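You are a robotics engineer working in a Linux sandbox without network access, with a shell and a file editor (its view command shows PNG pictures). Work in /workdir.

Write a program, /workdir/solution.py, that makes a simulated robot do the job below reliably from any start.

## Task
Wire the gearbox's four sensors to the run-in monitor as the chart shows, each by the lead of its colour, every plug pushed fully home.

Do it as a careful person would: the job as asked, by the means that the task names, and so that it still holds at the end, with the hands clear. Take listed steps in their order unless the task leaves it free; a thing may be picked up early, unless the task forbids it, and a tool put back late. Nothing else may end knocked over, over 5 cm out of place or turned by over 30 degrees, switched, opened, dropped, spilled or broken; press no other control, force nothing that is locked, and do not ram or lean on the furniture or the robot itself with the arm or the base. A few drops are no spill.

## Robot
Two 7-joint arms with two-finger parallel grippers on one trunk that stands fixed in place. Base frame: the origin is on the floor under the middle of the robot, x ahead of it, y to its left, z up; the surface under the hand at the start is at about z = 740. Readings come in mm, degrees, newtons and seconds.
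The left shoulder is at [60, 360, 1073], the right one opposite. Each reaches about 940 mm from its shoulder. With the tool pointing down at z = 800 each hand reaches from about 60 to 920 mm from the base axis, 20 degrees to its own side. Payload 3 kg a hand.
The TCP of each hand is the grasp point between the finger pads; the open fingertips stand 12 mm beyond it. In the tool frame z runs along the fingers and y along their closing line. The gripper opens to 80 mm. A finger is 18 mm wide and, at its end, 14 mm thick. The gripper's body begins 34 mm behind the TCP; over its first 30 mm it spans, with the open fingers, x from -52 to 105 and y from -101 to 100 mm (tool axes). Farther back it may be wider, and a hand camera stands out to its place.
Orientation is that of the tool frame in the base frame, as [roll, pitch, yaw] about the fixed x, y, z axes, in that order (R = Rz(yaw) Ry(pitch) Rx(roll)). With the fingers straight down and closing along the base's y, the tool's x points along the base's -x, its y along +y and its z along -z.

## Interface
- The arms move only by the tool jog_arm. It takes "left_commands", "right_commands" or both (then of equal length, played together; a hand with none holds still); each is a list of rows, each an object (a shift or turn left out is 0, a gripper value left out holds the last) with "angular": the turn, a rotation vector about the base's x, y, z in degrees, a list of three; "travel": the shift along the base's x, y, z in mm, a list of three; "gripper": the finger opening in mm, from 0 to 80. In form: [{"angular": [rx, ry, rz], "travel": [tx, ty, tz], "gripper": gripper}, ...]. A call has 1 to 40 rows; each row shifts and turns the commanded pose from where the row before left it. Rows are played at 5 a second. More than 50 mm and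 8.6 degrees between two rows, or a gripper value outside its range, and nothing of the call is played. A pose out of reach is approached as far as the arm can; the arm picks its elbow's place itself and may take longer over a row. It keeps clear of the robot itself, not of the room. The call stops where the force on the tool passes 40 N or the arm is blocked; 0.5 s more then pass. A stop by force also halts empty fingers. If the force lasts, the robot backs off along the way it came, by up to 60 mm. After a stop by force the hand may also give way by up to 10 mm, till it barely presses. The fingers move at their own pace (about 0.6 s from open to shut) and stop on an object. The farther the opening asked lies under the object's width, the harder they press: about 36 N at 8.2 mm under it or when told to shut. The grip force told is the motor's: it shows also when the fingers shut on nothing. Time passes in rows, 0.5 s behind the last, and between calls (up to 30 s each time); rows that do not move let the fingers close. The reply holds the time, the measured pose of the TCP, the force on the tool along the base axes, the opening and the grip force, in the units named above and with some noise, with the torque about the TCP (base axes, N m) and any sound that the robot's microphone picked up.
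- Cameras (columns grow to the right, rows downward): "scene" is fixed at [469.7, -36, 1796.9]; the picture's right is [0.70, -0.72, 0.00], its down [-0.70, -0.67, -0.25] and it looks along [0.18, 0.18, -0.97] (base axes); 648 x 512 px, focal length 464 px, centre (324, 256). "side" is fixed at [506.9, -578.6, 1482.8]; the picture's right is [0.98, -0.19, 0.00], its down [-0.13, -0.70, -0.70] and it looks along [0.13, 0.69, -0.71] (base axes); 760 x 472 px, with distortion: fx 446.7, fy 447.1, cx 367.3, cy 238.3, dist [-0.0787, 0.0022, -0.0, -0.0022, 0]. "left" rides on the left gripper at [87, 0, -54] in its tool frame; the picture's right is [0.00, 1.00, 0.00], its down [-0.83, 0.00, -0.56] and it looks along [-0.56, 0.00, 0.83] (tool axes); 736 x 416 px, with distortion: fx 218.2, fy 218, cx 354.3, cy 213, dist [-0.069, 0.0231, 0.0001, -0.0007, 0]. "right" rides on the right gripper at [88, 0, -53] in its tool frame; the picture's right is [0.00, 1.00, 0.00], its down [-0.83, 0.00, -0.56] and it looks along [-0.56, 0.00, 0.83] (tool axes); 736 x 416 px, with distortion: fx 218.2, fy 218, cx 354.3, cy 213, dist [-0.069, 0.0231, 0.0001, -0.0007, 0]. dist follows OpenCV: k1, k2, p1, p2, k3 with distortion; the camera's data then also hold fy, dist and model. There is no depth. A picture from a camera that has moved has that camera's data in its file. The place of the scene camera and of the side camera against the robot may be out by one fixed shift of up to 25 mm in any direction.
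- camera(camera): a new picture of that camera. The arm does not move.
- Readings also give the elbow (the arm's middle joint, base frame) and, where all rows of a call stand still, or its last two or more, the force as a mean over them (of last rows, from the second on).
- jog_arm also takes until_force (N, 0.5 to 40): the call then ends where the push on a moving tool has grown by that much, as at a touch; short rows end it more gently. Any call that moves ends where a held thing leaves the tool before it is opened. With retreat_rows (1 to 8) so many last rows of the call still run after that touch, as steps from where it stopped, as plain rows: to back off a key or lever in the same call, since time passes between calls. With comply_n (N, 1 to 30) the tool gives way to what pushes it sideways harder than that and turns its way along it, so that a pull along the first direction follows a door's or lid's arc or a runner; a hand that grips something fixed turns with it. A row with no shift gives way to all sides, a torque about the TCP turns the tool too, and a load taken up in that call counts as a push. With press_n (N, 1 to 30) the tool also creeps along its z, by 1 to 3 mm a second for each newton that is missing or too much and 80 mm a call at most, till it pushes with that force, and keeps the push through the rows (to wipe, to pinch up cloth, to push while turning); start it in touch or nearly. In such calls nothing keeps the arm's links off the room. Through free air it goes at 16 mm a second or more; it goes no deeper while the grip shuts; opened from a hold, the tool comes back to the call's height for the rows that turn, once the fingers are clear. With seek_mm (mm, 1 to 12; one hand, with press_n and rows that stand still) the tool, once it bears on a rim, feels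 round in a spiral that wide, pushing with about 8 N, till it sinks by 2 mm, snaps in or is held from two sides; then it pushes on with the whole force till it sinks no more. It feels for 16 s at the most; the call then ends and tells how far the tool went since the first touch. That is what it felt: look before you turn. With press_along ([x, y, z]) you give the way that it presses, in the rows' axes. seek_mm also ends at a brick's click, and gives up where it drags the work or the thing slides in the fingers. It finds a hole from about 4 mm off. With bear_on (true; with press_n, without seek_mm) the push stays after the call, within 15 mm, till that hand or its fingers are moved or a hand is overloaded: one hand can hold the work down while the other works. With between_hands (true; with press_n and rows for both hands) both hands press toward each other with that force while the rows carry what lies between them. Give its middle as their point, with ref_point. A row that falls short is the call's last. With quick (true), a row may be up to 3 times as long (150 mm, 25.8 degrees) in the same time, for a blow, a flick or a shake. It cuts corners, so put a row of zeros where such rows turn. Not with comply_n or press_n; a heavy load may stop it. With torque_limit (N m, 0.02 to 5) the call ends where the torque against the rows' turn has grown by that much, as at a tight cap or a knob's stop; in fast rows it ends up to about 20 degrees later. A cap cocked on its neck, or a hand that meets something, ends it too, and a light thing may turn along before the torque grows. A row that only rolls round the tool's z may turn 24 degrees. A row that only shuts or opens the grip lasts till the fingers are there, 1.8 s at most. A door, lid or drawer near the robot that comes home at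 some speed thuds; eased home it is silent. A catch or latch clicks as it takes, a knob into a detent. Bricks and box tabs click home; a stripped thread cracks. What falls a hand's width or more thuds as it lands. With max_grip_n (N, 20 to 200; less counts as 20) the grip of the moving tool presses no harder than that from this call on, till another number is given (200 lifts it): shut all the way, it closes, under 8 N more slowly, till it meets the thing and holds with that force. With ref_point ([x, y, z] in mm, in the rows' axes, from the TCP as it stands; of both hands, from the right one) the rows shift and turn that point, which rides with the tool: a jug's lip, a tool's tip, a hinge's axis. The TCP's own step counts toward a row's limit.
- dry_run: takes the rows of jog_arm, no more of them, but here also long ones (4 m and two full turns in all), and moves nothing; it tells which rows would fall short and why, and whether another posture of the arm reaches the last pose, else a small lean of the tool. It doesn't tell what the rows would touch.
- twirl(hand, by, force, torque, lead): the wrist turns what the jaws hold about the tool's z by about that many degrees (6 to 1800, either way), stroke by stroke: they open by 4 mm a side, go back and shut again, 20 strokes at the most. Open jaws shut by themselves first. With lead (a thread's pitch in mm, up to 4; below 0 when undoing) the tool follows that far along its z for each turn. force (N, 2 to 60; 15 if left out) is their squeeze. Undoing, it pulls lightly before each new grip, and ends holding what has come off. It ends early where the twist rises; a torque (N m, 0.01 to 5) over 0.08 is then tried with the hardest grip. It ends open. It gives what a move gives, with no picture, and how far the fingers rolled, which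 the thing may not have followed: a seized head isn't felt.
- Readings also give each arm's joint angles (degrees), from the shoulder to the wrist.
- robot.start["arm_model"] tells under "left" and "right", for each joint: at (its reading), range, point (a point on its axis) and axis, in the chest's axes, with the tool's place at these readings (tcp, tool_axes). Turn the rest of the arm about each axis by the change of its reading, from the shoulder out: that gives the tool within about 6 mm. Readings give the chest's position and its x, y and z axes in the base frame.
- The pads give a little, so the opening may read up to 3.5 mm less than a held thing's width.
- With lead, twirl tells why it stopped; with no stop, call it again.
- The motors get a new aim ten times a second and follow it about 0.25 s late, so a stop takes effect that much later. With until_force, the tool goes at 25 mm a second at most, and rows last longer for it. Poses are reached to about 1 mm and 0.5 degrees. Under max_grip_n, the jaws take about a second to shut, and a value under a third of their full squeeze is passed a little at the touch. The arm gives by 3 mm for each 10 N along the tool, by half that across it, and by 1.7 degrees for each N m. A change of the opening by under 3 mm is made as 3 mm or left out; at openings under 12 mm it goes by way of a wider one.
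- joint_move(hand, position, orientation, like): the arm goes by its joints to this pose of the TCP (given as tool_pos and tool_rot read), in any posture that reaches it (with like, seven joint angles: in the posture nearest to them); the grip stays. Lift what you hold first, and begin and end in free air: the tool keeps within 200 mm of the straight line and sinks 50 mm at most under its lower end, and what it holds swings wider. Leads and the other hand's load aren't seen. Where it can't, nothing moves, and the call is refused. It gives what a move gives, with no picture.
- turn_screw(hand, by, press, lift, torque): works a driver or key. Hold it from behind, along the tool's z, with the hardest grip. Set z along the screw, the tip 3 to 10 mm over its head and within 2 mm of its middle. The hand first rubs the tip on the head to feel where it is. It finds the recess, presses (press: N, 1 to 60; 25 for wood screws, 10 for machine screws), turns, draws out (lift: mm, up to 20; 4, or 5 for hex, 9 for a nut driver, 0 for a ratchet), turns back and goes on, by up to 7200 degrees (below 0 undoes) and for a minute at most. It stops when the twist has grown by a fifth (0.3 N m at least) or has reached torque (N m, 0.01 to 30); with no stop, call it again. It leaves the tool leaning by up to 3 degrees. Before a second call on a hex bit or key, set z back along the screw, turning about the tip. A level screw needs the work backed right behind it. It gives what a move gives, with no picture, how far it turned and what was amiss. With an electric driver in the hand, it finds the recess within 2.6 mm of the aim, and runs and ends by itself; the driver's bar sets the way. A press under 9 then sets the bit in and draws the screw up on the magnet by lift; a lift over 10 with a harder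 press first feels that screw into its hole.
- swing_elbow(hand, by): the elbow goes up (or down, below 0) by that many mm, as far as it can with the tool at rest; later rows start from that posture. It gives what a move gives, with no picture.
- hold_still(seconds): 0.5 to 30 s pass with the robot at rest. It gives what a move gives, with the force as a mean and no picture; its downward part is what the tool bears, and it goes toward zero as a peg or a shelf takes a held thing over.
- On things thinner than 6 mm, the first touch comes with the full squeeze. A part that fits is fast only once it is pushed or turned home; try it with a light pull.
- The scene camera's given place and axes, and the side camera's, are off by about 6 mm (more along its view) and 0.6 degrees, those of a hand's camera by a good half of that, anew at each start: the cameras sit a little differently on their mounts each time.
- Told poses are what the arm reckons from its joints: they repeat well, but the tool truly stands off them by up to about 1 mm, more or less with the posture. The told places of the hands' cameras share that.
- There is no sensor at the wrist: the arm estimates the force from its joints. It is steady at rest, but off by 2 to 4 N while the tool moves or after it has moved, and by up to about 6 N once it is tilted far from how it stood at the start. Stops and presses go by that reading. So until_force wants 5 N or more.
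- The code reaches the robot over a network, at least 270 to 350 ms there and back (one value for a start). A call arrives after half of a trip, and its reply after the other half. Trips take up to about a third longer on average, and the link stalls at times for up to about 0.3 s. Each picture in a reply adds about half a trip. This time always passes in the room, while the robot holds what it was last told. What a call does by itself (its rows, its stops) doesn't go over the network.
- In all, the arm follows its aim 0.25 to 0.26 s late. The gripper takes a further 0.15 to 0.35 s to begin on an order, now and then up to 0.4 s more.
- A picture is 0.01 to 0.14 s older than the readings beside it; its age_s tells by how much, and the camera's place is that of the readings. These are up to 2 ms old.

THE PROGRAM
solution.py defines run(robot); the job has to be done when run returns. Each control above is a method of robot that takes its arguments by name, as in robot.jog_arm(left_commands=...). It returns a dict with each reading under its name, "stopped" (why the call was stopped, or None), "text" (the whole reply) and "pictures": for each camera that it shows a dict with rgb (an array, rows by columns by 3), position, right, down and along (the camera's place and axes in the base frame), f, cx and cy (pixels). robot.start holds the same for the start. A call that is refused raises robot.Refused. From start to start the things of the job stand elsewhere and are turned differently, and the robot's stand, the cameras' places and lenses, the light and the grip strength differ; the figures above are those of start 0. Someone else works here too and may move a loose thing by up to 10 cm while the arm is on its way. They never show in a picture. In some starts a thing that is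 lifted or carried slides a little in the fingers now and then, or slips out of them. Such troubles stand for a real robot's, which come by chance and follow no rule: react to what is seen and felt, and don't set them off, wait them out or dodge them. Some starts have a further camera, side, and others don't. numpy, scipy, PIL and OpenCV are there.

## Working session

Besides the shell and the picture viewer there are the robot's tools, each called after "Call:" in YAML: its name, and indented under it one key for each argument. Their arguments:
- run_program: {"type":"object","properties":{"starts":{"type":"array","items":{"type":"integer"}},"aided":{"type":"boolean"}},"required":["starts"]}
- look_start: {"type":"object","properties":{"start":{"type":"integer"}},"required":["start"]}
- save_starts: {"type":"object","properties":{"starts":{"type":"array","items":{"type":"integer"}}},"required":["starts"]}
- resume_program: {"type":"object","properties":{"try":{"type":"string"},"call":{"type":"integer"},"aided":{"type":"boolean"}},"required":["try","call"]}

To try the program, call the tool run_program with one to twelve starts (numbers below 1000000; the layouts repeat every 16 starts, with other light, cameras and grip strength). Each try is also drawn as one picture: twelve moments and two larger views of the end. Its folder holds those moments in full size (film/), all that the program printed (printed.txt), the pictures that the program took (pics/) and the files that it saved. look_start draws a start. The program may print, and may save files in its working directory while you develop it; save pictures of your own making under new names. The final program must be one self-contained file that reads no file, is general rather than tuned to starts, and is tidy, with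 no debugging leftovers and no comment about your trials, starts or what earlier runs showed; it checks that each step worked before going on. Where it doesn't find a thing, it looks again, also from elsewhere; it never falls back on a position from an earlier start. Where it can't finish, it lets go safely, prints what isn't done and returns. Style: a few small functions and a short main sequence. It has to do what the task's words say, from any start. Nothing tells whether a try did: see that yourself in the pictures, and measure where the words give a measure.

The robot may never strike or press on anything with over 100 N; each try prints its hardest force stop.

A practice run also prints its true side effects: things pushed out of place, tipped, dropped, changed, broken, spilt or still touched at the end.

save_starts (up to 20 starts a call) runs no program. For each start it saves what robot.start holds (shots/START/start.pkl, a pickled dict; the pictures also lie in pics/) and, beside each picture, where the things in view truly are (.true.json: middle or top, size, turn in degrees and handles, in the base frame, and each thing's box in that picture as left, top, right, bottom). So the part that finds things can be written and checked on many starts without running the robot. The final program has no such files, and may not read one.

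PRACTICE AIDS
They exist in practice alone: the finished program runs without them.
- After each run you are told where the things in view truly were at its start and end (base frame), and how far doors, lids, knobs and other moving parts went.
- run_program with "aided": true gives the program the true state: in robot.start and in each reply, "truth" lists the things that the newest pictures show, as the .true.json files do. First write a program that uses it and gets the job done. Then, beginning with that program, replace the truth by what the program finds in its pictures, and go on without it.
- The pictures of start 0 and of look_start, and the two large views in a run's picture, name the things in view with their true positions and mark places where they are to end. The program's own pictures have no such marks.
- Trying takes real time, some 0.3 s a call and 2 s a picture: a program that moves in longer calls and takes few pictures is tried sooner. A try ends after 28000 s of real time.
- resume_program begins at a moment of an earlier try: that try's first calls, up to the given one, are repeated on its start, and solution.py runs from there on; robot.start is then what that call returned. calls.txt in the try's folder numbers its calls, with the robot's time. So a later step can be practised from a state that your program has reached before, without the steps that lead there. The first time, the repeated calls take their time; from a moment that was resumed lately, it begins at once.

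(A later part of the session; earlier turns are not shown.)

```bash
cd /workdir; cat dev/p3.py
```

```text
# ---------------------------------------------------------------- planning

@functools.cache
def grasp_kinds():
    """Ways to take a lying plug, as poses in its own frame, with their openings and costs.

    Jaws that close askew turn the plug into line.  Only a low grasp from behind on the
    rear of the body will do for plugging in; the others serve to move it to a better place.
    """
    kinds = []
    for skew, flip, (tilt, lift), back in itertools.product(
            range(-70, 71, 10), (0, 180), ((30, 0), (20, 0), (10, 0), (0, 0), (0, 4)), (3, 11, 22, ON_CORD)):
        direct = back == 11 and not flip and tilt > 0
        if (back == 11 and not direct) or (back > 11 and (lift or abs(skew) > (60 if back == ON_CORD else 30))):
            continue
        slant, lean = np.radians([abs(skew), tilt])
        opening = min(OPEN, 2 * (12 + 9 * np.sin(slant)) / np.cos(slant))
        height = 12 * np.cos(lean) + 9 * np.sin(lean) + 0.8 + lift
        cost = abs(skew) / 12 + abs(tilt - 20) / 20 + flip / 60 + (0 if direct else MOVE_COST + back / 4)
        behind = back - 2 * (direct and abs(skew) > 10)
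        kinds.append((pose_of([-behind, 0, height - PLUG_RADIUS], skew + flip, tilt), opening, cost, direct, lift))
    poses, openings, costs, direct, lifts = map(np.array, zip(*kinds))
    hands = np.concatenate([placed([pose], opening) for pose, opening in zip(poses, openings)])
    ahead = np.where(poses[:, 0] > BODY[0][0], PIN_TIP - 3 - poses[:, 0], 0) * np.where(poses[:, 3] > 90, -1, 1)
    pins = np.array([pose[:3] * [1, 1, 0] + length * way(pose[3]) for pose, length in zip(poses, ahead)])
    hands = np.concatenate([hands, pins[:, None]], 1)
    swept = np.array([pose[:3] + grid(np.linspace(-9, 9, 4), np.linspace(-1, 1, 31) * (opening / 2 + 14))
                      @ [way(pose[3]), way(pose[3] + 90)] for pose, opening in zip(poses, openings)])
    return SimpleNamespace(poses=poses, openings=openings, costs=costs, direct=direct, hands=hands, swept=swept,
                           on_cord=poses[:, 0] == -ON_CORD, snag=(openings + 28) * np.where(lifts > 0, 0.8, 3.0))


def from_plug(plug, points):
    return plug.centre + points @ [way(plug.heading), way(plug.heading + 90), UP]


def grasp_pose(plug, kind):
    local = grasp_kinds().poses[kind]
    return pose_of(from_plug(plug, local[:3]), wrap(plug.heading + local[3]), local[4])


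def plugs_in(end):
    """Which kinds of grasp let the hand push the plug home in this end's socket."""
    kinds = grasp_kinds()
    return kinds.direct & np.isin(kinds.poses[:, 4], end.unit.tilts)


def room_costs(site, plug, *colours):
    """The cost of each kind of grasp: infinite without room, high where cords of other colours are caught."""
    kinds = grasp_kinds()
    cords = site.other_cords(*colours)[site.cells(from_plug(plug, kinds.swept))].mean(1)
    return np.where(site.clearance(from_plug(plug, kinds.hands)) >= 0, kinds.costs + cords * kinds.snag, np.inf)


def grasp_costs(site, end, plug=None, gone=None):
    costs = room_costs(site, plug or end.plug, end.colour, gone)
    return costs + end.failures + MOVE_COST * (grasp_kinds().direct & ~plugs_in(end))


def outward_of(end, point):
    """How far a point is before this end's unit, and how far beyond its socket toward the arm's side."""
    offset = point - end.at([0, 0, 0])
    return -offset @ way(end.unit.yaw), offset @ way(end.unit.yaw + 90) * OUTWARD[end.arm.side]


def cover(end, point):
    """How much this end's cord, once it is plugged in, is apt to get in the way of a plug at the point."""
    before, beyond = outward_of(end, point)
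    loop = max(35, outward_of(end, end.plug.centre)[1] / 3) if end.plug else 35
    nearness = np.interp(before, [60, 90, 240, 340], [2, 1, 1, 0])
    return np.interp(beyond, [-220, -60, -30, loop, loop + 20], [0, 5, 14, 14, 0]) * nearness


def effort(site, ends, end, after=None):
    """The cost of the best grasp on an end, as things lie or after another end is plugged in."""
    site = site.among(ends, end, after).plus(seated=[after] if after else [])
    gone = after.colour if after and after.unit is end.unit else None
    return min(grasp_costs(site, end, gone=gone).min(), 2 * HOPELESS)


def harm(site, ends, first, other):
    """How much worse it gets for a lying plug if another is plugged in before it."""
    if first is other:
        return 0.0
    place = other.plug.centre
    exposed = np.interp(outward_of(other, place)[0], [30, 110], [2, 0]) + np.interp(
        abs(place[1] - site.middle[1]), [150, 350], [0.6, 0])
    drag = max(np.linalg.norm(place - first.at([-80, 0, -40])) - LEAD_REACH, 0) / 5 if other is first.partner else 0
    return effort(site, ends, other, first) - effort(site, ends, other) + cover(first, place) + drag + exposed


def rescue(site, ends, efforts):
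    """The step that frees a plug which is hidden or cannot be taken as it lies; None if there is none."""
    stuck = [end for end in ends if end.state == 'loose' and efforts.get(end, HOPELESS) >= HOPELESS]
    free = sorted((end for end in efforts if end not in stuck and len(end.laid_at) < 3), key=efforts.get)
    for end, neighbour in itertools.product(stuck, free):
        if end.plug and effort(site, [other for other in ends if other is not neighbour], end) < HOPELESS:
            return neighbour, 'move'
    end = min(stuck, key=lambda end: end.drags, default=None)
    return (end, 'drag') if end and (end.drags < 5 or min(efforts.values(), default=HOPELESS) >= HOPELESS) else None


def next_step(site, ends):
    """Which end to take next, and whether to 'plug' it in, 'move' it aside, or 'drag' it out by its cord.

    Stuck plugs are freed first.  The order of plugging is the one that does the waiting plugs
    least harm; one that would still suffer more than it costs to move it is moved first.
    """
    efforts = {end: effort(site, ends, end) for end in ends if end.plug}
    if step := rescue(site, ends, efforts):
        return step
    lying, now = list(efforts), np.array(list(efforts.values()))
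    harms = np.array([[harm(site, ends, first, other) for other in lying] for first in lying])
    turns = np.array(list(itertools.permutations(range(len(lying)))))
    suffered = ((turns[:, :, None] < turns[:, None, :]) * harms).sum(1)
    moving = np.where(now < HOPELESS, [MOVE_COST * 3 ** len(end.laid_at) for end in lying], np.inf)
    opening = now[turns.argmin(1)]
    best = (np.minimum(suffered, moving).sum(1) + opening / 20 + 1000 * (opening >= HOPELESS)).argmin()
    excess = suffered[best] - moving
    return (lying[excess.argmax()], 'move') if excess.max() > 0 else (lying[turns[best].argmin()], 'plug')


def route(site, start, goal, opening, floor):
    """Poses from over start to over goal that clear the map, rising to floor mm over the bench."""
    length = np.linalg.norm((goal - start)[:2])
    shares = np.linspace(0, 1, int(max(length / 30, np.abs(goal - start)[3:].max() / 7)) + 2)
    poses = start + np.outer(shares, goal - start)
    needed = poses[:, 2] - site.plus(margin=12).clearance(placed(poses, opening))
    lowest = np.maximum(poses[:, 2], site.level + np.minimum(floor, 40 + shares * length))
    poses[:, 2] = ndimage.maximum_filter1d(np.maximum(needed, lowest), 3)
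    return poses


def travel(arm, site, goal, floor=90.0, grip=None):
    """Rise, cross over and come down on the goal, feeling the way where there is little room."""
    opening = max(arm.reading('width'), grip or 0)
    poses = route(site, arm.pose(), goal, opening, floor)
    if poses[0, 2] > arm.pose()[2] + 2:
        arm.move(poses[0], step=20)
    arm.move(*poses[1:], grip=grip)
    if site.plus(margin=8).clearance(placed([goal], opening))[0] > 0:
        arm.move(goal, step=20)
    elif arm.feel(goal, step=5) > 4:
        raise Trouble(f'the {arm.side} hand has met something on its way down')


def can_travel(arm, site, goal, opening, *then):
    """Whether the arm gets there with some turn of the wrist to spare."""
    poses = route(site, arm.pose(), goal, opening, 90.0)
    spare = [0, 0, 0, 8 * np.sign(goal[3]), 0]
    return arm.reaches(poses[0], *(pose + spare for pose in (poses[-1], goal, *then)))


def cheapest_grasp(arm, site, plug, costs):
    """The cheapest kind of grasp that the arm can reach; None if there is none."""
    refused = []
    for kind in np.argsort(costs)[:np.isfinite(costs).sum()]:
        pose = grasp_pose(plug, kind)
        if any(pose[3] * yaw > 0 and abs(pose[3]) >= abs(yaw) for yaw in refused):
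            continue
        if can_travel(arm, site, raised(pose, HOVER), grasp_kinds().openings[kind], pose):
            return kind
        refused.append(pose[3])
    return None


# ---------------------------------------------------------------- handling plugs

@dataclass
class Hold:
    """A plug in the fingers: its middle from the TCP (ahead, left, up) with the hand at this tilt."""
    offset: np.ndarray
    tilt: float
    flipped: bool = False
    fit_to_plug: bool = True

    def pose_for(self, centre, heading):
        """The hand's pose that puts the plug level at this place."""
        yaw = wrap(heading + 180 * self.flipped)
        return pose_of(centre - self.offset @ [way(yaw), way(yaw + 90), UP], yaw, self.tilt)


def close_on(arm, pose, opening):
    """Come down on a grasp from above and shut the fingers.  Returns by how much they stayed high."""
    arm.move(raised(pose, HOVER), grip=opening, step=15)
    short = arm.feel(raised(pose, 16), step=5)
    short = arm.feel(pose) if short < 3 else short + 16
    if short > 5:
        raise Trouble(f'the {arm.side} fingers do not get down to their grasp')
    if not EMPTY < arm.grip(0) < 20:
        arm.grip(opening)
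        raise Trouble(f'the {arm.side} fingers have no proper hold')
    return short


def pick(site, ends, end, for_plugging):
    """Look at the plug from close by, take it, and check that the fingers hold it."""
    arm, kinds, site = end.arm, grasp_kinds(), site.among(ends, end)
    extra = 0 if for_plugging else MOVE_COST * plugs_in(end)
    kind = cheapest_grasp(arm, site, end.plug, grasp_costs(site, end) + extra)
    if kind is None:
        end.failures = end.failures + HOPELESS / 2
        raise Trouble(f'the {end} is out of reach')
    difference = np.abs(kinds.poses - kinds.poses[kind])
    alike = (difference[:, 3] <= 10) & (difference[:, :3].max(1) < 4)
    end.failures = end.failures + 6.0 * alike + 9.0
    travel(arm, site.plus(lying=[end.plug]), raised(grasp_pose(end.plug, kind), HOVER), grip=kinds.openings[kind])
    plug = fit_lying(Sight(arm.look(), end.colour, ends), end.plug)
    costs = np.where(alike, grasp_costs(site, end, plug), np.inf) + MOVE_COST * (kinds.direct != kinds.direct[kind])
    cramped = np.isinf(costs.min())
    if plug.fit < 0.8 or np.linalg.norm(plug.centre - end.plug.centre) > (4.5 if cramped else 15):
        raise Trouble(f'the {end} is not lying as it was seen')
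    if cramped:
        plug.heading = end.plug.heading
    elif np.isinf(costs[kind]):
        kind = costs.argmin()
    short = close_on(arm, grasp_pose(plug, kind), kinds.openings[kind])
    behind, _, _, turn, tilt = kinds.poses[kind]
    flipped = abs(turn) > 90
    offset = np.array([behind * (1 if flipped else -1), 0, plug.centre[2] - arm.pose()[2]])
    clean = abs(arm.reading('width') - HELD_WIDTH) < 1.3 and short < 2.5
    if outward_of(end, arm.pose()[:3])[0] < 55:
        arm.move(raised(arm.pose(), 12) - [*(15 * way(end.unit.yaw)), 0, 0])
    return Hold(offset, tilt, flipped, bool(plugs_in(end)[kind] and clean))


def distance_to_line(point, start, stop):
    share = np.clip((point - start) @ (stop - start) / np.sum((stop - start) ** 2), 0, 1)
    return np.linalg.norm((start + share * (stop - start) - point)[:2])


def free_places(site, ends, end, hold):
    """Hand poses for laying a held plug where it can wait and then be taken cleanly, the best first."""
    unit, partner, side = end.unit, end.partner, OUTWARD[end.arm.side]
    site, others = site.among(ends, end), [other for other in ends if other is not end]
    later = site.plus(seated=others)
    room = ndimage.distance_transform_edt((site.other_cords(end.colour) < 0.4) & (site.heights == 0)) * site.CELL
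    socket = partner.at([-80, 0, -40])
    anchor = partner.plug.centre if partner.plug else socket
    places = []
    for spot in unit.at(grid(np.arange(-260, -100, 10), side * np.arange(-60, 281, 20), [PLUG_RADIUS])):
        lead = spot - anchor
        heading = side * np.clip(abs(heading_of(lead)), 60, 90)
        pose = hold.pose_for(spot, heading)
        retake = pose_of(spot - 11 * way(heading) + 8.2 * UP, heading, 30)
        too_far = max(np.linalg.norm(spot - socket) - LEAD_REACH, 0)
        if (too_far and partner.state != 'loose') or site.clearance(placed([raised(pose, 1)], 30))[0] < 0:
            continue
        crowding = np.clip(34 - room[site.cells(spot + np.outer([-20, -8, 5], way(heading)))], 0, None).mean()
        covered = sum(cover(other, spot) / (1 + (outward_of(end, other.at([0, 0, 0]))[1] > 0))
                      for other in others if other.state == 'loose')
        covering = sum(max(30 - distance_to_line(other.plug.centre, spot, anchor), 0)
                       for other in others if other.plug and other is not partner)
        drag = max(np.linalg.norm(lead) - LEAD_LENGTH, 0) / np.interp(outward_of(partner, anchor)[0], [40, 90], [2, 15])
        cramped = later.clearance(placed([retake], 24))[0] < 0
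        tried = sum(np.linalg.norm(spot - place) < 45 for place in end.laid_at[:-1])
        places.append((crowding + covered + covering / 3 + drag + too_far / 10 + 30 * cramped + 15 * tried
                       + np.linalg.norm(spot - end.plug.centre) / 40, pose))
    return [pose for _, pose in sorted(places, key=lambda place: place[0])]


def lay_down(site, ends, end, hold):
    arm, around = end.arm, site.among(ends, end)
    if arm.reading('width') < EMPTY:
        raise Trouble(f'the {end} has slipped from the fingers')
    for pose, turn in itertools.product(free_places(site, ends, end, hold)[:30:3], (0, 15, 30)):
        goal = pose - [0, 0, 0, turn * np.sign(pose[3]), 0]
        if around.clearance(placed([raised(goal, 1)], 30))[0] >= 0 and can_travel(arm, around, goal, RELEASE):
            travel(arm, around, raised(goal, 20), floor=60)
            arm.feel(raised(goal, 1))
            arm.grip(RELEASE)
            end.laid_at, end.failures = (*end.laid_at, goal[:3]), 0.0
            return
    raise Trouble(f'there is no free place for the {end}')


def cord_of(site, end):
    """Points along the cord from this end on, and the length of cord from its plug to each."""
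    partner = end.partner
    if end.plug:
        chain = trace_cord(site, end.colour, end.plug.centre)
    elif partner.plug or partner.state != 'loose':
        chain = trace_cord(site, end.colour, partner.plug.centre if partner.plug else partner.at([-50, 0, -40]))[::-1]
    else:
        raise Trouble(f'the {end.colour} lead is not seen')
    lengths = np.cumsum([0.0, *np.linalg.norm(np.diff(chain, axis=0), axis=1)])
    unseen = 0 if end.plug else max((LEAD_LENGTH if partner.plug else LEAD_REACH) - lengths[-1], 0)
    return chain, lengths + unseen


def cord_grasp(site, arms, end, chain, lengths):
    """The arm, pose and opening that take a cord most cleanly near this end, and the length of cord to there."""
    kinds = grasp_kinds()
    options = []
    for before, spot, after, length in zip(chain, chain[1:], chain[2:], lengths[1:]):
        heading = wrap(2 * heading_of(before - after)) / 2
        handle = Plug(np.array([*spot[:2], site.level + PLUG_RADIUS]) + ON_CORD * way(heading), heading)
        snags = room_costs(site, handle, end.colour) - kinds.costs
        costs = np.where(kinds.on_cord, kinds.costs + 3 * snags, np.inf)
        tried = sum(max(8 - np.linalg.norm(spot[:2] - place) / 8, 0) for place in end.pulled_at)
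        tethered = 0 if end.partner.state == 'loose' else max(length - max(LEAD_LENGTH / 2, lengths[0]), 0) / 2
        brink = max(site.before(spot) - (EDGE - 40), 0)
        arm = arms[int(spot[1] < site.middle[1])]
        options.append((costs.min() + length / 50 + tried + tethered + brink, arm, handle, costs, length))
    for _, arm, handle, costs, length in sorted(options, key=lambda option: option[0])[:6]:
        if (kind := cheapest_grasp(arm, site, handle, costs)) is not None:
            return arm, grasp_pose(handle, kind), kinds.openings[kind] - 8, length
    raise Trouble(f'the {end.colour} cord is nowhere free to be taken')


def towed(moves, toward, length):
    """Where a stiff cord that points that way from the hand ends, seen from the hand after each of these moves."""
    angles = np.radians(heading_of(toward) - heading_of(moves))
    growth = np.exp(np.minimum(np.linalg.norm(moves, axis=1) / length, 20))
    angles = np.radians(heading_of(moves)) + 2 * np.arctan(np.tan(angles / 2) * growth)
    return length * np.c_[np.cos(angles), np.sin(angles), 0 * angles]


def astray(site, end, places, nearest, farthest):
    """By how much places for this end's plug are too near the units or the bench's edge, or too far for its arm."""
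    before = site.before(places)
    return np.maximum([nearest - before, 3 * (before - farthest), (end.arm.span(places) - ARM_REACH) / 2], 0).sum(0)


def drag_goal(site, arm, end, pose, point, length, pull):
    """Where to take a cord so that the plug at the point comes clear by pull mm and the other plug stays safe."""
    spots = site.middle + grid(np.arange(45 - EDGE, -99, 10), OUTWARD[arm.side] * np.arange(-150, 451, 15), [0])
    moves, partner = (spots - pose[:3]) * [1, 1, 0], end.partner
    cords = towed(moves, point - pose[:3], length)
    costs = np.linalg.norm(moves, axis=1) / 10 + 5 * np.maximum(arm.span(spots) - ARM_REACH, 0)
    costs += np.maximum(length + pull - np.linalg.norm(spots - point, axis=1), 0)
    costs += astray(site, end, spots + cords, min(site.before(point) + pull, 200), EDGE - 65)
    if partner.plug:
        tail = partner.plug.centre - pose[:3]
        costs += astray(site, partner, spots + towed(moves, tail, np.linalg.norm(tail)), 60, EDGE - 30)
    elif partner.state != 'loose':
        costs += np.maximum(np.linalg.norm(spots - partner.at([-80, 0, -40]), axis=1) + length - LEAD_REACH, 0)
    best = costs.argmin()
    turn = wrap(heading_of(cords[best]) - heading_of(point - pose[:3]))
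    return pose_of([*spots[best, :2], pose[2] + 14], np.clip(pose[3] + turn, -100, 100), pose[4])


def drag_out(site, posts, ends, end):
    """Draw a hidden or cramped plug into the open by its cord.  One that hangs over the bench's edge is lifted in."""
    end.drags, end.failures, site = end.drags + 1, 0.0, site.among(ends)
    chain, lengths = cord_of(site, end)
    arm, pose, opening, length = cord_grasp(site, [arm for arm, _ in posts], end, chain, lengths)
    end.pulled_at = (*end.pulled_at, pose[:2].copy())
    make_room(posts, arm)
    travel(arm, site, raised(pose, HOVER), grip=opening)
    pose[:3] += cord_offset(Sight(arm.look(), end.colour, ends), raised(pose, -12)[:3], pose[3])
    close_on(arm, raised(pose, -2), opening)
    if not end.plug and site.before(chain[0]) > EDGE - 20:
        goal = pose_of([site.middle[0] - EDGE / 2, chain[-1, 1], pose[2] + 14], *pose[3:])
        arm.move(raised(goal, length))
        goal[1] = site.middle[1] + np.clip(goal[1] - site.middle[1] + OUTWARD[arm.side] * length, -450, 450)
    else:
        pull = 30 + 30 * min(end.drags, 2) + 60 * any(other.state != 'loose' for other in ends)
        goal = drag_goal(site, arm, end, pose, chain[0], length, pull)
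    try:
        travel(arm, site, goal, floor=45)
    finally:
        arm.grip(RELEASE)


def snapped(reply):
    return 'snap' in str(reply.get('heard'))


def push(end, step):
    """Push the held plug along its socket till it goes no farther.  True if it is heard to snap in."""
    arm, axis = end.arm, way(end.unit.yaw)
    count = int(min(outward_of(end, arm.pose()[:3])[0] - 8, 21) / step)
    return count > 0 and snapped(arm.jog([{'travel': (step * axis).tolist()}] * count, until_force=36))


def leave(end, state):
    """Let go of a plug in its socket and draw back."""
    arm, axis = end.arm, way(end.unit.yaw)
    end.state, end.plug, end.failures = state, None, 0.0
    arm.grip(RELEASE)
    arm.move(raised(arm.pose(), 30) - [*(8 * axis), 0, 0], step=10)


def plug_in(site, ends, end, hold):
    """Carry the held plug to its socket, feel the pin in and push it home.  False if it stays in the fingers."""
    arm, axis = end.arm, way(end.unit.yaw)
    ready = hold.pose_for(end.at([-PIN_TIP - 20, 0, 0.5]), end.unit.yaw)
    travel(arm, site.among(ends, end), ready - [*(25 * axis), 0, 0])
    for spiral in (3, 6):
        arm.move(ready)
        arm.move(ready)
        if abs(arm.reading('width') - HELD_WIDTH) > 1.5:
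            return False
        search = arm.jog([{}] * 5, press_n=30, seek_mm=spiral, press_along=axis.tolist())
        if snapped(search) or push(end, 1.5) or push(end, 3.0):
            leave(end, 'in')
            return True
        arm.jog([{'travel': (-4 * axis).tolist()}] * 7)
    return False


def press_home(site, end):
    """Take hold of a plug in its socket and push it to its stop."""
    arm, hold = end.arm, Hold(np.array([11.0, 0.0, -8.2]), 30.0)
    pose = hold.pose_for(end.at([-SEATED - max(end.gap, 0), 0, 1]), end.unit.yaw)
    end.presses += 1
    travel(arm, site, raised(pose, HOVER), grip=RELEASE + 4)
    close_on(arm, pose, RELEASE + 4)
    arm.taken_at = None
    push(end, 1.5)
    leave(end, 'home')


# ---------------------------------------------------------------- the job

def lookout(arm, unit, shift=(0, 0)):
    return pose_of(unit.at([-126 + shift[0], (100 + shift[1]) * OUTWARD[arm.side], LOOKOUT]), unit.yaw, -12)


def make_room(posts, worker):
    for arm, unit in posts:
        if arm is not worker:
            arm.move(lookout(arm, unit, (0, 150)))


def rest(arm, site, pose):
    """Bring the empty hand to a pose high over the bench, in an easy posture."""
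    try:
        travel(arm, site, pose, grip=OPEN)
    except Trouble:
        arm.feel(pose, step=20)
        if arm.pose()[2] < pose[2] - 40:
            raise
    with contextlib.suppress(Trouble):
        arm.unwind(pose)


def survey(posts, ends, shift):
    """Look down on the bench with both hands, and note where each loose plug lies."""
    site, views = Site(ends), []
    for arm, unit in posts:
        rest(arm, site, lookout(arm, unit, shift))
    for arm, unit in posts:
        views.append(View(arm.picture(), arm.mount))
        arm.bench = views[-1].bench
    for colour in COLOURS:
        loose = [end for end in ends if end.colour == colour and end.state == 'loose']
        plugs = sorted(find_plugs(site, views, ends, colour)[:len(loose)], key=lambda plug: -plug.centre[1])
        if len(plugs) == 1 and len(loose) == 2 and plugs[0].centre[1] < site.middle[1]:
            loose.reverse()
        for end in ends:
            if end.colour == colour:
                end.plug = dict(zip(loose, plugs)).get(end)
    return site


def inspect(posts, ends, shift):
    """Look closely at each unit's sockets.  A plug is home if it was pressed and sits as deep as the others."""
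    site = Site(ends)
    for arm, unit in posts:
        rest(arm, site, lookout(arm, unit, shift))
    for arm, unit in posts:
        travel(arm, site, pose_of(unit.at([-45, shift[1] / 4, 165]), unit.yaw, 10), grip=OPEN)
        view = arm.look()
        gaps = {end: gap_of(view, end) for end in ends if end.unit is unit}
        deepest = min([1.5] + [gap for gap in gaps.values() if gap is not None])
        for end, gap in gaps.items():
            if gap is None:
                end.state, end.gap = 'loose', 0.0
            else:
                pressed, level = end.state == 'home' or end.presses > 2, gap - deepest < 1 + end.presses / 3
                end.state, end.gap, end.plug = 'home' if pressed and level else 'in', gap, None
        arm.move(lookout(arm, unit))


def rise_free(arm, site):
    """Lift the hand gently from among the cords.  One that hangs on a finger gets slack and is wound off."""
    for yaw in (110, -110, 110, -110):
        rise = site.level + LOOKOUT - arm.pose()[2]
        if rise < 10 or arm.feel(raised(arm.pose(), rise), step=20) < 10 or not arm.reply['stopped']:
            return
        slack = raised(arm.pose(), -50)
        turned = pose_of(slack[:3], yaw, 0)
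        slack[2] = turned[2] = route(site, slack, turned, OPEN, 0)[:, 2].max()
        arm.feel(slack, step=20)
        arm.feel(turned)


def let_go(arm, site):
    """Put back what the hand holds where it took it, open the fingers a little and rise clear."""
    with contextlib.suppress(Trouble):
        if arm.taken_at is not None and arm.reading('width') > EMPTY:
            travel(arm, site, raised(arm.taken_at, 6), floor=60)
    with contextlib.suppress(Trouble):
        if arm.taken_at is not None or arm.reading('width') < RELEASE - 2:
            arm.grip(min(max(RELEASE, arm.reading('width') + 6), OPEN))
        rise_free(arm, site)


def prepare(posts):
    """Measure the cameras' mounts and find the units."""
    for arm, _ in reversed(posts):
        retry(arm.calibrate, (380, 340, 420))
    for arm, unit in posts:
        retry(functools.partial(locate, arm, unit), ((430, 200), (480, 80), (380, 320), (530, 260)))
        arm.move(lookout(arm, unit))


def read_chart(posts, shift):
    """Compare the chart with the units' labels, both seen from this far aside.  Returns the ends to plug in."""
    fronts = []
    for arm, unit in posts:
        arm.move(pose_of(unit.at([-80, shift / 2, 150]), unit.yaw, 34))
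        fronts.append(arm.look())
        arm.move(lookout(arm, unit))
    reader, gearbox = posts[0]
    make_room(posts, reader)
    reader.move(pose_of(gearbox.at([-60, shift - 100, 305]), gearbox.yaw, 50))
    chart = reader.look()
    reader.move(lookout(reader, gearbox))
    columns = zip(*(chart_row(chart, gearbox, colour) for colour in COLOURS))
    ends = [[End(colour, arm, unit, index) for colour, index in zip(COLOURS, matching_sockets(front, unit, signs))]
            for (arm, unit), front, signs in zip(posts, fronts, columns)]
    for first, second in zip(*ends):
        first.partner, second.partner = second, first
    return [end for lead in zip(*ends) for end in lead]


def handle_lead(posts, ends, site):
    """Do the next thing that a loose plug needs.  This may draw the others out of their sockets a little."""
    end, action = next_step(site, ends)
    for other in ends:
        if other.state == 'home':
            other.state = 'in'
    if action == 'drag':
        return drag_out(site, posts, ends, end)
    make_room(posts, end.arm)
    hold = pick(site, ends, end, action == 'plug')
    if not (action == 'plug' and hold.fit_to_plug and plug_in(site, ends, end, hold)):
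        lay_down(site, ends, end, hold)


def press_all(posts, ends, site):
    for arm, _ in posts:
        make_room(posts, arm)
        for end in sorted(ends, key=lambda end: (end.presses, end.index)):
            if end.arm is arm and end.state == 'in':
                press_home(site, end)
        rise_free(arm, site)


def wire(posts, ends):
    """Work till all plugs are seen to be home, and tell if they are.  After trouble, look afresh from elsewhere."""
    shifts = itertools.cycle(((0, 0), (-50, 90), (30, -60)))
    shift, doubt = next(shifts), False
    for _ in range(ROUNDS):
        try:
            if doubt or all(end.state == 'home' for end in ends):
                inspect(posts, ends, shift)
                if all(end.state == 'home' for end in ends):
                    return True
            site = survey(posts, ends, shift)
            loose = [end for end in ends if end.state == 'loose']
            if not doubt and not all(end.plug for end in loose):
                raise Trouble('a loose plug is not seen')
            doubt = False
            (handle_lead if loose else press_all)(posts, ends, site)
        except Trouble as trouble:
            print(f'Trying again: {trouble}')
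            shift, doubt = next(shifts), True
        for arm, _ in posts:
            let_go(arm, Site(ends))
    return False


def run(robot):
    posts = [(Arm(robot, side), unit) for side, unit in zip(OUTWARD, new_units())]
    try:
        prepare(posts)
        ends = retry(functools.partial(read_chart, posts), (0, -40, 40))
    except Trouble as trouble:
        print(f'Not done: no lead is plugged in, because {trouble}.')
        return
    if wire(posts, ends):
        print('All eight plugs are home.')
    else:
        unsure = '; '.join(str(end) for end in ends if end.state != 'home')
        print(f"Not done, as these are not surely home: {unsure or 'all plugs, since the last look failed'}.")
```

```bash
cd /workdir; cat dev/p1.py
```

```text
"""Wire the gearbox's four sensors to the run-in monitor as the chart shows.

Lengths are in mm and angles in degrees.  A hand's pose is [x, y, z, yaw, tilt]: at yaw 0
its camera is on the robot's side, and a tilt swings the fingers forward, away from the camera.
"""
import contextlib
import copy
import functools
import itertools
from dataclasses import dataclass
from types import SimpleNamespace

import cv2
import numpy as np
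from scipy import ndimage, optimize
from scipy.spatial.transform import Rotation

UP = np.array([0.0, 0.0, 1.0])
OUTWARD = {'left': 1, 'right': -1}
COLOURS = {'red': (1, 0.7), 'yellow': (41, 0.78), 'green': (134, 0.55), 'blue': (224, 0.64)}

# A plug, measured from its middle toward its pin: parts as ((along, radius), (along, radius)).
BODY = ((-14.5, 7.25), (8.0, 7.25))
BOOT = ((-25.0, 3.0), (-14.5, 4.8))
SEATED, PIN_TIP, PLUG_RADIUS = 14.7, 25.5, 7.5

BENCH, EDGE = 740.0, 335.0      # the bench's height, and how far before the units it ends
SOCKET_HEIGHT = 45.0
OPEN, RELEASE, HELD_WIDTH, EMPTY = 80.0, 24.0, 12.9, 0.8      # openings of the fingers
ON_CORD = 40            # a grasp this far behind a plug's middle is on its cord
HOVER, LOOKOUT = 60.0, 270.0      # heights for a look at one plug and at the whole bench
LEAD_LENGTH, LEAD_REACH = 560.0, 490.0      # plug to plug when straight; socket to plug without dragging
MOVE_COST, HOPELESS = 12.0, 60.0
ROUNDS = 45

# Postures that leave the joints room to carry a plug to its socket: near the shoulder, and farther out.
SHOULDER, NEAR_SHOULDER, ARM_REACH = (60, 360), 525, 780
NEAR_JOINTS, FAR_JOINTS = [105, 32, -105, 130, 25, 68, 0], [0, 0, 0, 125, 0, 65, 0]

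# The chart leans behind the units: its middle in the gearbox's axes, its lean and the length of its coloured lines.
CHART_MIDDLE, CHART_LEAN, CHART_LINE = (286, -155, 243), 20.0, 187


class Trouble(Exception):
    """A step did not work."""


def retry(step, choices):
    """The result of the step with the first of the choices that lets it work."""
    for choice in choices[:-1]:
        try:
            return step(choice)
        except Trouble as trouble:
            print(f'Trying again: {trouble}')
    return step(choices[-1])


# ---------------------------------------------------------------- geometry

def way(yaw):
    """The level unit vector with this heading."""
    return np.array([np.cos(np.radians(yaw)), np.sin(np.radians(yaw)), 0.0])


def heading_of(vectors):
    return np.degrees(np.arctan2(vectors[..., 1], vectors[..., 0]))


def wrap(angle):
    return (angle + 180) % 360 - 180


def tool_axes(yaw, tilt):
    return Rotation.from_euler('ZY', [yaw, 180 - tilt], degrees=True).as_matrix()


def pose_of(point, yaw, tilt):
    return np.array([*point, yaw, tilt], float)


def raised(pose, by):
    return pose + [0, 0, by, 0, 0]


def grid(*ranges):
    """All combinations of the values, one to a row."""
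    return np.stack(np.meshgrid(*ranges, indexing='ij'), -1).reshape(-1, len(ranges))


def climb(score, start, step):
    """The local maximum of score near start, and its value."""
    simplex = np.asarray(start, float) + np.vstack([np.zeros(len(step)), np.diag(step)])
    best = optimize.minimize(lambda x: -score(x), start, method='Nelder-Mead',
                             options={'initial_simplex': simplex, 'xatol': 0.03, 'fatol': 1e-4})
    return best.x, -best.fun


# ---------------------------------------------------------------- cameras

class View:
    """A picture and its camera, corrected by mount: a shift in its own axes and a roll.

    Colours are judged against the bench's; if it isn't given, the picture must look down on the bench.
    """

    def __init__(self, picture, mount=(0, 0, 0, 0), bench=None):
        told = Rotation.from_matrix([picture['right'], picture['down'], picture['along']]).as_matrix()
        self.place = picture['position'] + np.asarray(mount[:3], float) @ told
        self.axes = Rotation.from_euler('z', mount[3], degrees=True).as_matrix() @ told
        self.focal = np.array([picture['f'], picture.get('fy', picture['f'])])
        self.centre = np.array([picture['cx'], picture['cy']])
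        self.dist = picture.get('dist', np.zeros(5))
        self.rgb = np.asarray(picture['rgb'], np.float32)
        height, width = self.rgb.shape[:2]
        near = self.rgb[height // 6:height // 2, width // 4:3 * width // 4]
        self.bench = np.median(near, (0, 1)) + 1 if bench is None else bench

    def pixels(self, points):
        x, y, depth = np.moveaxis((points - self.place) @ self.axes.T, -1, 0)
        x, y = (np.clip(c / np.maximum(depth, 1e-3), -4, 4) for c in (x, y))
        k1, k2, p1, p2, k3 = self.dist
        r2 = x * x + y * y
        gain = 1 + r2 * (k1 + r2 * (k2 + r2 * k3))
        bent = np.stack([x * gain + 2 * p1 * x * y + p2 * (r2 + 2 * x * x),
                         y * gain + 2 * p2 * x * y + p1 * (r2 + 2 * y * y)], -1)
        return bent * self.focal + self.centre

    def faces(self, points):
        """Which points lie before the camera, in or near its picture."""
        x, y, depth = np.moveaxis((points - self.place) @ self.axes.T, -1, 0)
        return np.hypot(x, y) < 2.3 * depth

    def read(self, layer, points):
        """The values of a picture-sized layer where the points are seen."""
        return sample(layer, self.pixels(points))

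    def grey(self, blur):
        return cv2.GaussianBlur(np.sqrt(self.rgb.mean(2)), (0, 0), blur)


def sample(layer, pixels):
    if layer.ndim == 3:
        return np.stack([sample(layer[..., c], pixels) for c in range(layer.shape[2])], -1)
    return ndimage.map_coordinates(layer, [pixels[..., 1], pixels[..., 0]], order=1)


def edge_normals(edges, inside):
    """Unit normals, pointing away from inside, of edges given as (edge, point along it, pixel)."""
    along = edges[:, -1] - edges[:, 0]
    normals = along[:, ::-1] * [1, -1] / np.linalg.norm(along, axis=1, keepdims=True)
    return (normals * np.sign(((edges.mean(1) - inside) * normals).sum(1))[:, None])[:, None]


def pad_edges():
    """Points along the outline of the two open black finger pads, in the tool frame."""
    near, far, top, tip, inner, outer = 8.9, -10.3, -3.6, 10.25, OPEN / 2 + 2.5, OPEN / 2 + 9.35
    corners = np.array([[near, inner, tip], [near, outer, tip], [near, outer, top],
                        [far, outer, top], [far, inner, top]])
    t = np.linspace(0.15, 0.85, 8)[:, None]
    edges = corners[:-1, None] * (1 - t) + corners[1:, None] * t
    return np.concatenate([edges, edges * [1, -1, 1]])


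def fit_mount(shots):
    """How a hand camera sits on its mount, from (picture, tcp, tool axes) with open fingers."""
    seen = []
    for picture, tcp, axes in shots:
        view = View(picture)
        points = tcp + pad_edges() @ axes.T
        outline = view.pixels(points)
        inside = outline.reshape(2, -1, 2).mean(1).repeat(4, 0)
        seen.append((view, view.grey(1.0), points, edge_normals(outline, inside)))

    def contrast(shift, roll=0.0):
        total = 0
        for view, grey, points, normals in seen:
            local = (points - view.place) @ view.axes.T - np.asarray(shift)[..., None, None, :]
            local = local @ Rotation.from_euler('z', roll, degrees=True).as_matrix().T
            outline = view.pixels(view.place + local @ view.axes)
            step = sample(grey, outline + normals) - sample(grey, outline - normals)
            total = total + np.tanh(step / 3).mean((-1, -2))
        return total / len(seen)

    shifts = grid(np.arange(-12, 12.1, 1), np.arange(-12, 12.1, 1), np.arange(-12, 12.1, 2))
    start = shifts[contrast(shifts).argmax()]
    mount, fit = climb(lambda m: contrast(m[:3], m[3]), [*start, 0], [0.7, 0.7, 1.0, 0.3])
    if fit < 0.3:
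        raise Trouble('the finger pads are not seen')
    return mount


# ---------------------------------------------------------------- arms

class Arm:
    def __init__(self, robot, side):
        self.robot, self.side = robot, side
        self.reply = robot.start
        self.mount = np.zeros(4)
        self.bench = None
        self.taken_at = None        # while it holds something: the pose in which it took it

    def call(self, control, **arguments):
        try:
            return getattr(self.robot, control)(**arguments)
        except self.robot.Refused as refusal:
            raise Trouble(f'{control} is refused: {refusal}') from refusal

    def reading(self, name):
        return np.array(self.reply[f'{self.side}_{name}'], float)

    def axes(self):
        return Rotation.from_euler('xyz', self.reading('tool_rot'), degrees=True).as_matrix()

    def pose(self):
        x_axis, y_axis, z_axis = self.axes().T
        yaw, tilt = np.degrees(np.arctan2([-y_axis[0], -x_axis[2]], [y_axis[1], -z_axis[2]]))
        return pose_of(self.reading('tool_pos'), yaw, tilt)

    def rows(self, poses, step, turn):
        """Rows that lead through the poses, at most step mm and turn degrees each."""
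        here, axes, rows = self.pose(), self.axes(), []
        for goal in poses:
            change = goal - here
            count = int(max(np.linalg.norm(change[:3]) / step, np.linalg.norm(change[3:]) / turn)) + 1
            for k in range(1, count + 1):
                turned = tool_axes(*(here + change * k / count)[3:])
                rows.append({'travel': (change[:3] / count).tolist(),
                             'angular': Rotation.from_matrix(turned @ axes.T).as_rotvec(degrees=True).tolist()})
                axes = turned
            here = goal
        return rows

    def jog(self, rows, **options):
        self.reply = self.call('jog_arm', **{f'{self.side}_commands': rows}, **options)
        return self.reply

    def move(self, *poses, grip=None, step=35.0):
        """Go through the poses.  With a lead in the fingers, stop where it pulls."""
        rows = self.rows(poses, step, 7.5) + [{}, {}]
        if grip is not None:
            rows[0]['gripper'] = grip
        guard = {} if self.taken_at is None else {'until_force': 12}
        for first in range(0, len(rows), 40):
            reply = self.jog(rows[first:first + 40], **guard)
            if reply['stopped'] or 'out of reach' in reply['text']:
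                raise Trouble(f"the {self.side} arm {reply['stopped'] or 'cannot reach its goal'}")

    def feel(self, goal, step=2.5):
        """Go slowly to the goal, or till something is touched.  Returns the distance left."""
        rows = self.rows([goal], step, 3.0) + [{}]
        for first in range(0, len(rows), 40):
            if self.jog(rows[first:first + 40], until_force=10)['stopped']:
                break
        return np.linalg.norm((self.pose() - goal)[:3])

    def grip(self, opening):
        self.jog([{'gripper': float(opening)}, {}, {}])
        self.taken_at = None if opening else self.pose()
        return self.reading('width')

    def span(self, points):
        """How far the points are from the shoulder, seen from above."""
        return np.linalg.norm(points[..., :2] * [1, OUTWARD[self.side]] - SHOULDER, axis=-1)

    def unwind(self, pose):
        """Go to a pose in free air by the joints, in an easy posture."""
        turn = Rotation.from_matrix(tool_axes(*pose[3:])).as_euler('xyz', degrees=True)
        self.reply = self.call('joint_move', hand=self.side, position=pose[:3].tolist(), orientation=turn.tolist(),
                               like=NEAR_JOINTS if self.span(pose) < NEAR_SHOULDER else FAR_JOINTS)

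    def reaches(self, *poses):
        rows = next(rows for scale in (1, 1.5, 2, 4) if len(rows := self.rows(poses, 45 * scale, 8 * scale)) <= 40)
        return 'fall short' not in self.call('dry_run', **{f'{self.side}_commands': rows})['text']

    def picture(self):
        return self.call('camera', camera=self.side)['pictures'][self.side]

    def look(self):
        return View(self.picture(), self.mount, self.bench)

    def calibrate(self, x):
        """Measure the camera's mount on the finger pads, seen against the bench this far ahead."""
        shots = []
        for y in (330, 260, 190):
            self.move(pose_of([x, y * OUTWARD[self.side], 1020], 0, -20), grip=OPEN)
            shots.append((self.picture(), self.reading('tool_pos'), self.axes()))
        self.mount = fit_mount(shots)


# ---------------------------------------------------------------- gearbox and monitor

@dataclass(eq=False)
class Unit:
    """A box with a row of four sockets.  Its own axes: into it, to the left, up from the bench."""
    name: str
    pitch: float
    blocks: list            # (front, back, middle, half width, height); the first is the housing
    tilts: tuple            # tilts of the hand that let it push a plug home here
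    labels: tuple           # depth and height of the sockets' labels, and how much larger the chart prints them
    origin: np.ndarray = None
    yaw: float = 0.0

    def at(self, local):
        return self.origin + np.asarray(local, float) @ np.array([way(self.yaw), way(self.yaw + 90), UP])


@dataclass(eq=False)
class End:
    """One end of a lead, the socket it belongs in and the arm that serves that socket."""
    colour: str
    arm: Arm
    unit: Unit
    index: int              # of the socket, from the left
    state: str = 'loose'    # then 'in' its socket, then pressed 'home'
    plug: 'Plug' = None     # where it was last seen lying
    partner: 'End' = None
    failures: np.ndarray = 0.0      # a penalty for each kind of grasp
    gap: float = 0.0        # how far it was last seen short of home
    laid_at: tuple = ()     # the places it was moved to
    pulled_at: tuple = ()   # the places where its cord was taken
    drags: int = 0
    presses: int = 0

    def at(self, local):
        """A point given from the mouth of the socket."""
        return self.unit.at(np.add(local, [0, (1.5 - self.index) * self.unit.pitch, SOCKET_HEIGHT]))

    def __str__(self):
        return f'{self.colour} plug for socket {self.index + 1} of the {self.unit.name}'


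def new_units():
    bosses = [(0, 25, middle, 13, 58) for middle in (90, 30, -30, -90)]
    gearbox = Unit('gearbox', 60.0, [(25, 125, 0, 121, 122), (19, 131, 0, 130, 93), (0, 150, 0, 149, 15),
                                     (60, 90, 0, 157, 65), (52, 98, 0, 24, 168), (63, 87, 0, 108, 132),
                                     *bosses], (10, 20, 30), (22, 104.5, 2.22))
    monitor = Unit('monitor', 52.0, [(0, 128, 0, 115, 118), (8, 120, 0, 132, 8)], (30,), (0, 72.5, 1.48))
    return gearbox, monitor


def find_housing(unit, view):
    """Place the unit roughly by its top and front: the gearbox's are blue, the monitor's pale and dark."""
    front, back, _, half, height = unit.blocks[0]
    red, green, blue = np.moveaxis(view.rgb / view.bench, -1, 0)
    if unit.name == 'gearbox':
        top = face = (blue > 1.25 * green) & (blue > 1.6 * red)
    else:
        top, face = red > min(1.25, 250 / view.bench[0]), red + green + blue < 1.65
    cell = 4.0
    xs, ys = np.arange(400, 1000, cell), np.arange(-650, 750, cell)
    origins = grid(xs, ys, [BENCH]).reshape(len(xs), len(ys), 3)

    def count(mask, depth, up, size):
        seen = view.read(mask.astype(float), origins + [depth, 0, up])
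        return ndimage.uniform_filter(seen, size, mode='constant') * np.prod(size)

    inner = (np.array([back - front, 2 * half]) // cell).astype(int)
    inside, wider = (count(top, (front + back) / 2, height, size) for size in (inner, inner + 12))
    fit = inside / inner.prod() - (wider - inside) / ((inner + 12).prod() - inner.prod())
    fit *= np.mean([count(face, front, up, (1, inner[1])) for up in (20, 30, 60, 75, 85)], 0) / inner[1]
    if fit.max() < 0.25:
        raise Trouble(f'the {unit.name} is not seen')
    unit.origin, unit.yaw = origins.reshape(-1, 3)[fit.argmax()], 0.0


def hole_fit(view, grey, centres, yaw):
    """How much each centre on an upright face looks like a dark hole in a lighter ring."""
    offsets = grid(np.arange(-4.2, 4.3, 0.7), np.arange(-4.2, 4.3, 0.7))
    offsets = offsets[np.hypot(*offsets.T) < 4.3]
    pattern = np.tanh((np.hypot(*offsets.T) - 3.1) / 0.7)
    pattern = (pattern - pattern.mean()) / pattern.std()
    seen = view.read(grey, centres[..., None, :] + offsets @ [way(yaw + 90), UP])
    return (seen * pattern).mean(-1) / (seen.std(-1) + 0.1)


def find_sockets(unit, view, reach):
    """Fit the row of sockets within reach mm of where the unit is thought to be."""
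    grey = view.grey(0.6)

    def fit(shifts, turn):
        row = np.outer((1.5 - np.arange(4)) * unit.pitch, way(unit.yaw + turn + 90))
        centres = unit.origin + SOCKET_HEIGHT * UP + np.asarray(shifts)[..., None, :] + row
        return hole_fit(view, grey, centres, unit.yaw + turn)

    span = np.linspace(-reach, reach, 23)
    shifts = grid(span, span, [-2, 0, 2])
    scores = np.array([fit(shifts, turn).mean(-1) for turn in (-4, 0, 4)])
    starts = [[*shifts[k], 4 * t - 4] for t, k in enumerate(scores.argmax(1))]
    best, _ = max((climb(lambda x: fit(x[:3], x[3]).mean(), start, [1, 1, 1, 1]) for start in starts),
                  key=lambda found: found[1])
    each = np.sort(fit(best[:3], best[3]))
    if each[1] < 0.6 or each[0] < 0.2 or abs(best[2]) > 6:
        raise Trouble(f'the sockets of the {unit.name} are not seen')
    unit.origin, unit.yaw = unit.origin + best[:3], unit.yaw + best[3]


def locate(arm, unit, place):
    """Find a unit from above this place, then measure its sockets from two nearer ones."""
    arm.move(pose_of([place[0], place[1] * OUTWARD[arm.side], 1060], 0, 15), grip=OPEN)
    overview = View(arm.picture(), arm.mount)
    arm.bench = overview.bench
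    find_housing(unit, overview)
    for spot, reach in (([-95, 0, 115], 22), ([-45, 0, 90], 3)):
        arm.move(pose_of(unit.at(spot), unit.yaw, 30))
        find_sockets(unit, arm.look(), reach)
    arm.move(pose_of(unit.at([-95, 0, 150]), unit.yaw, 20))
```

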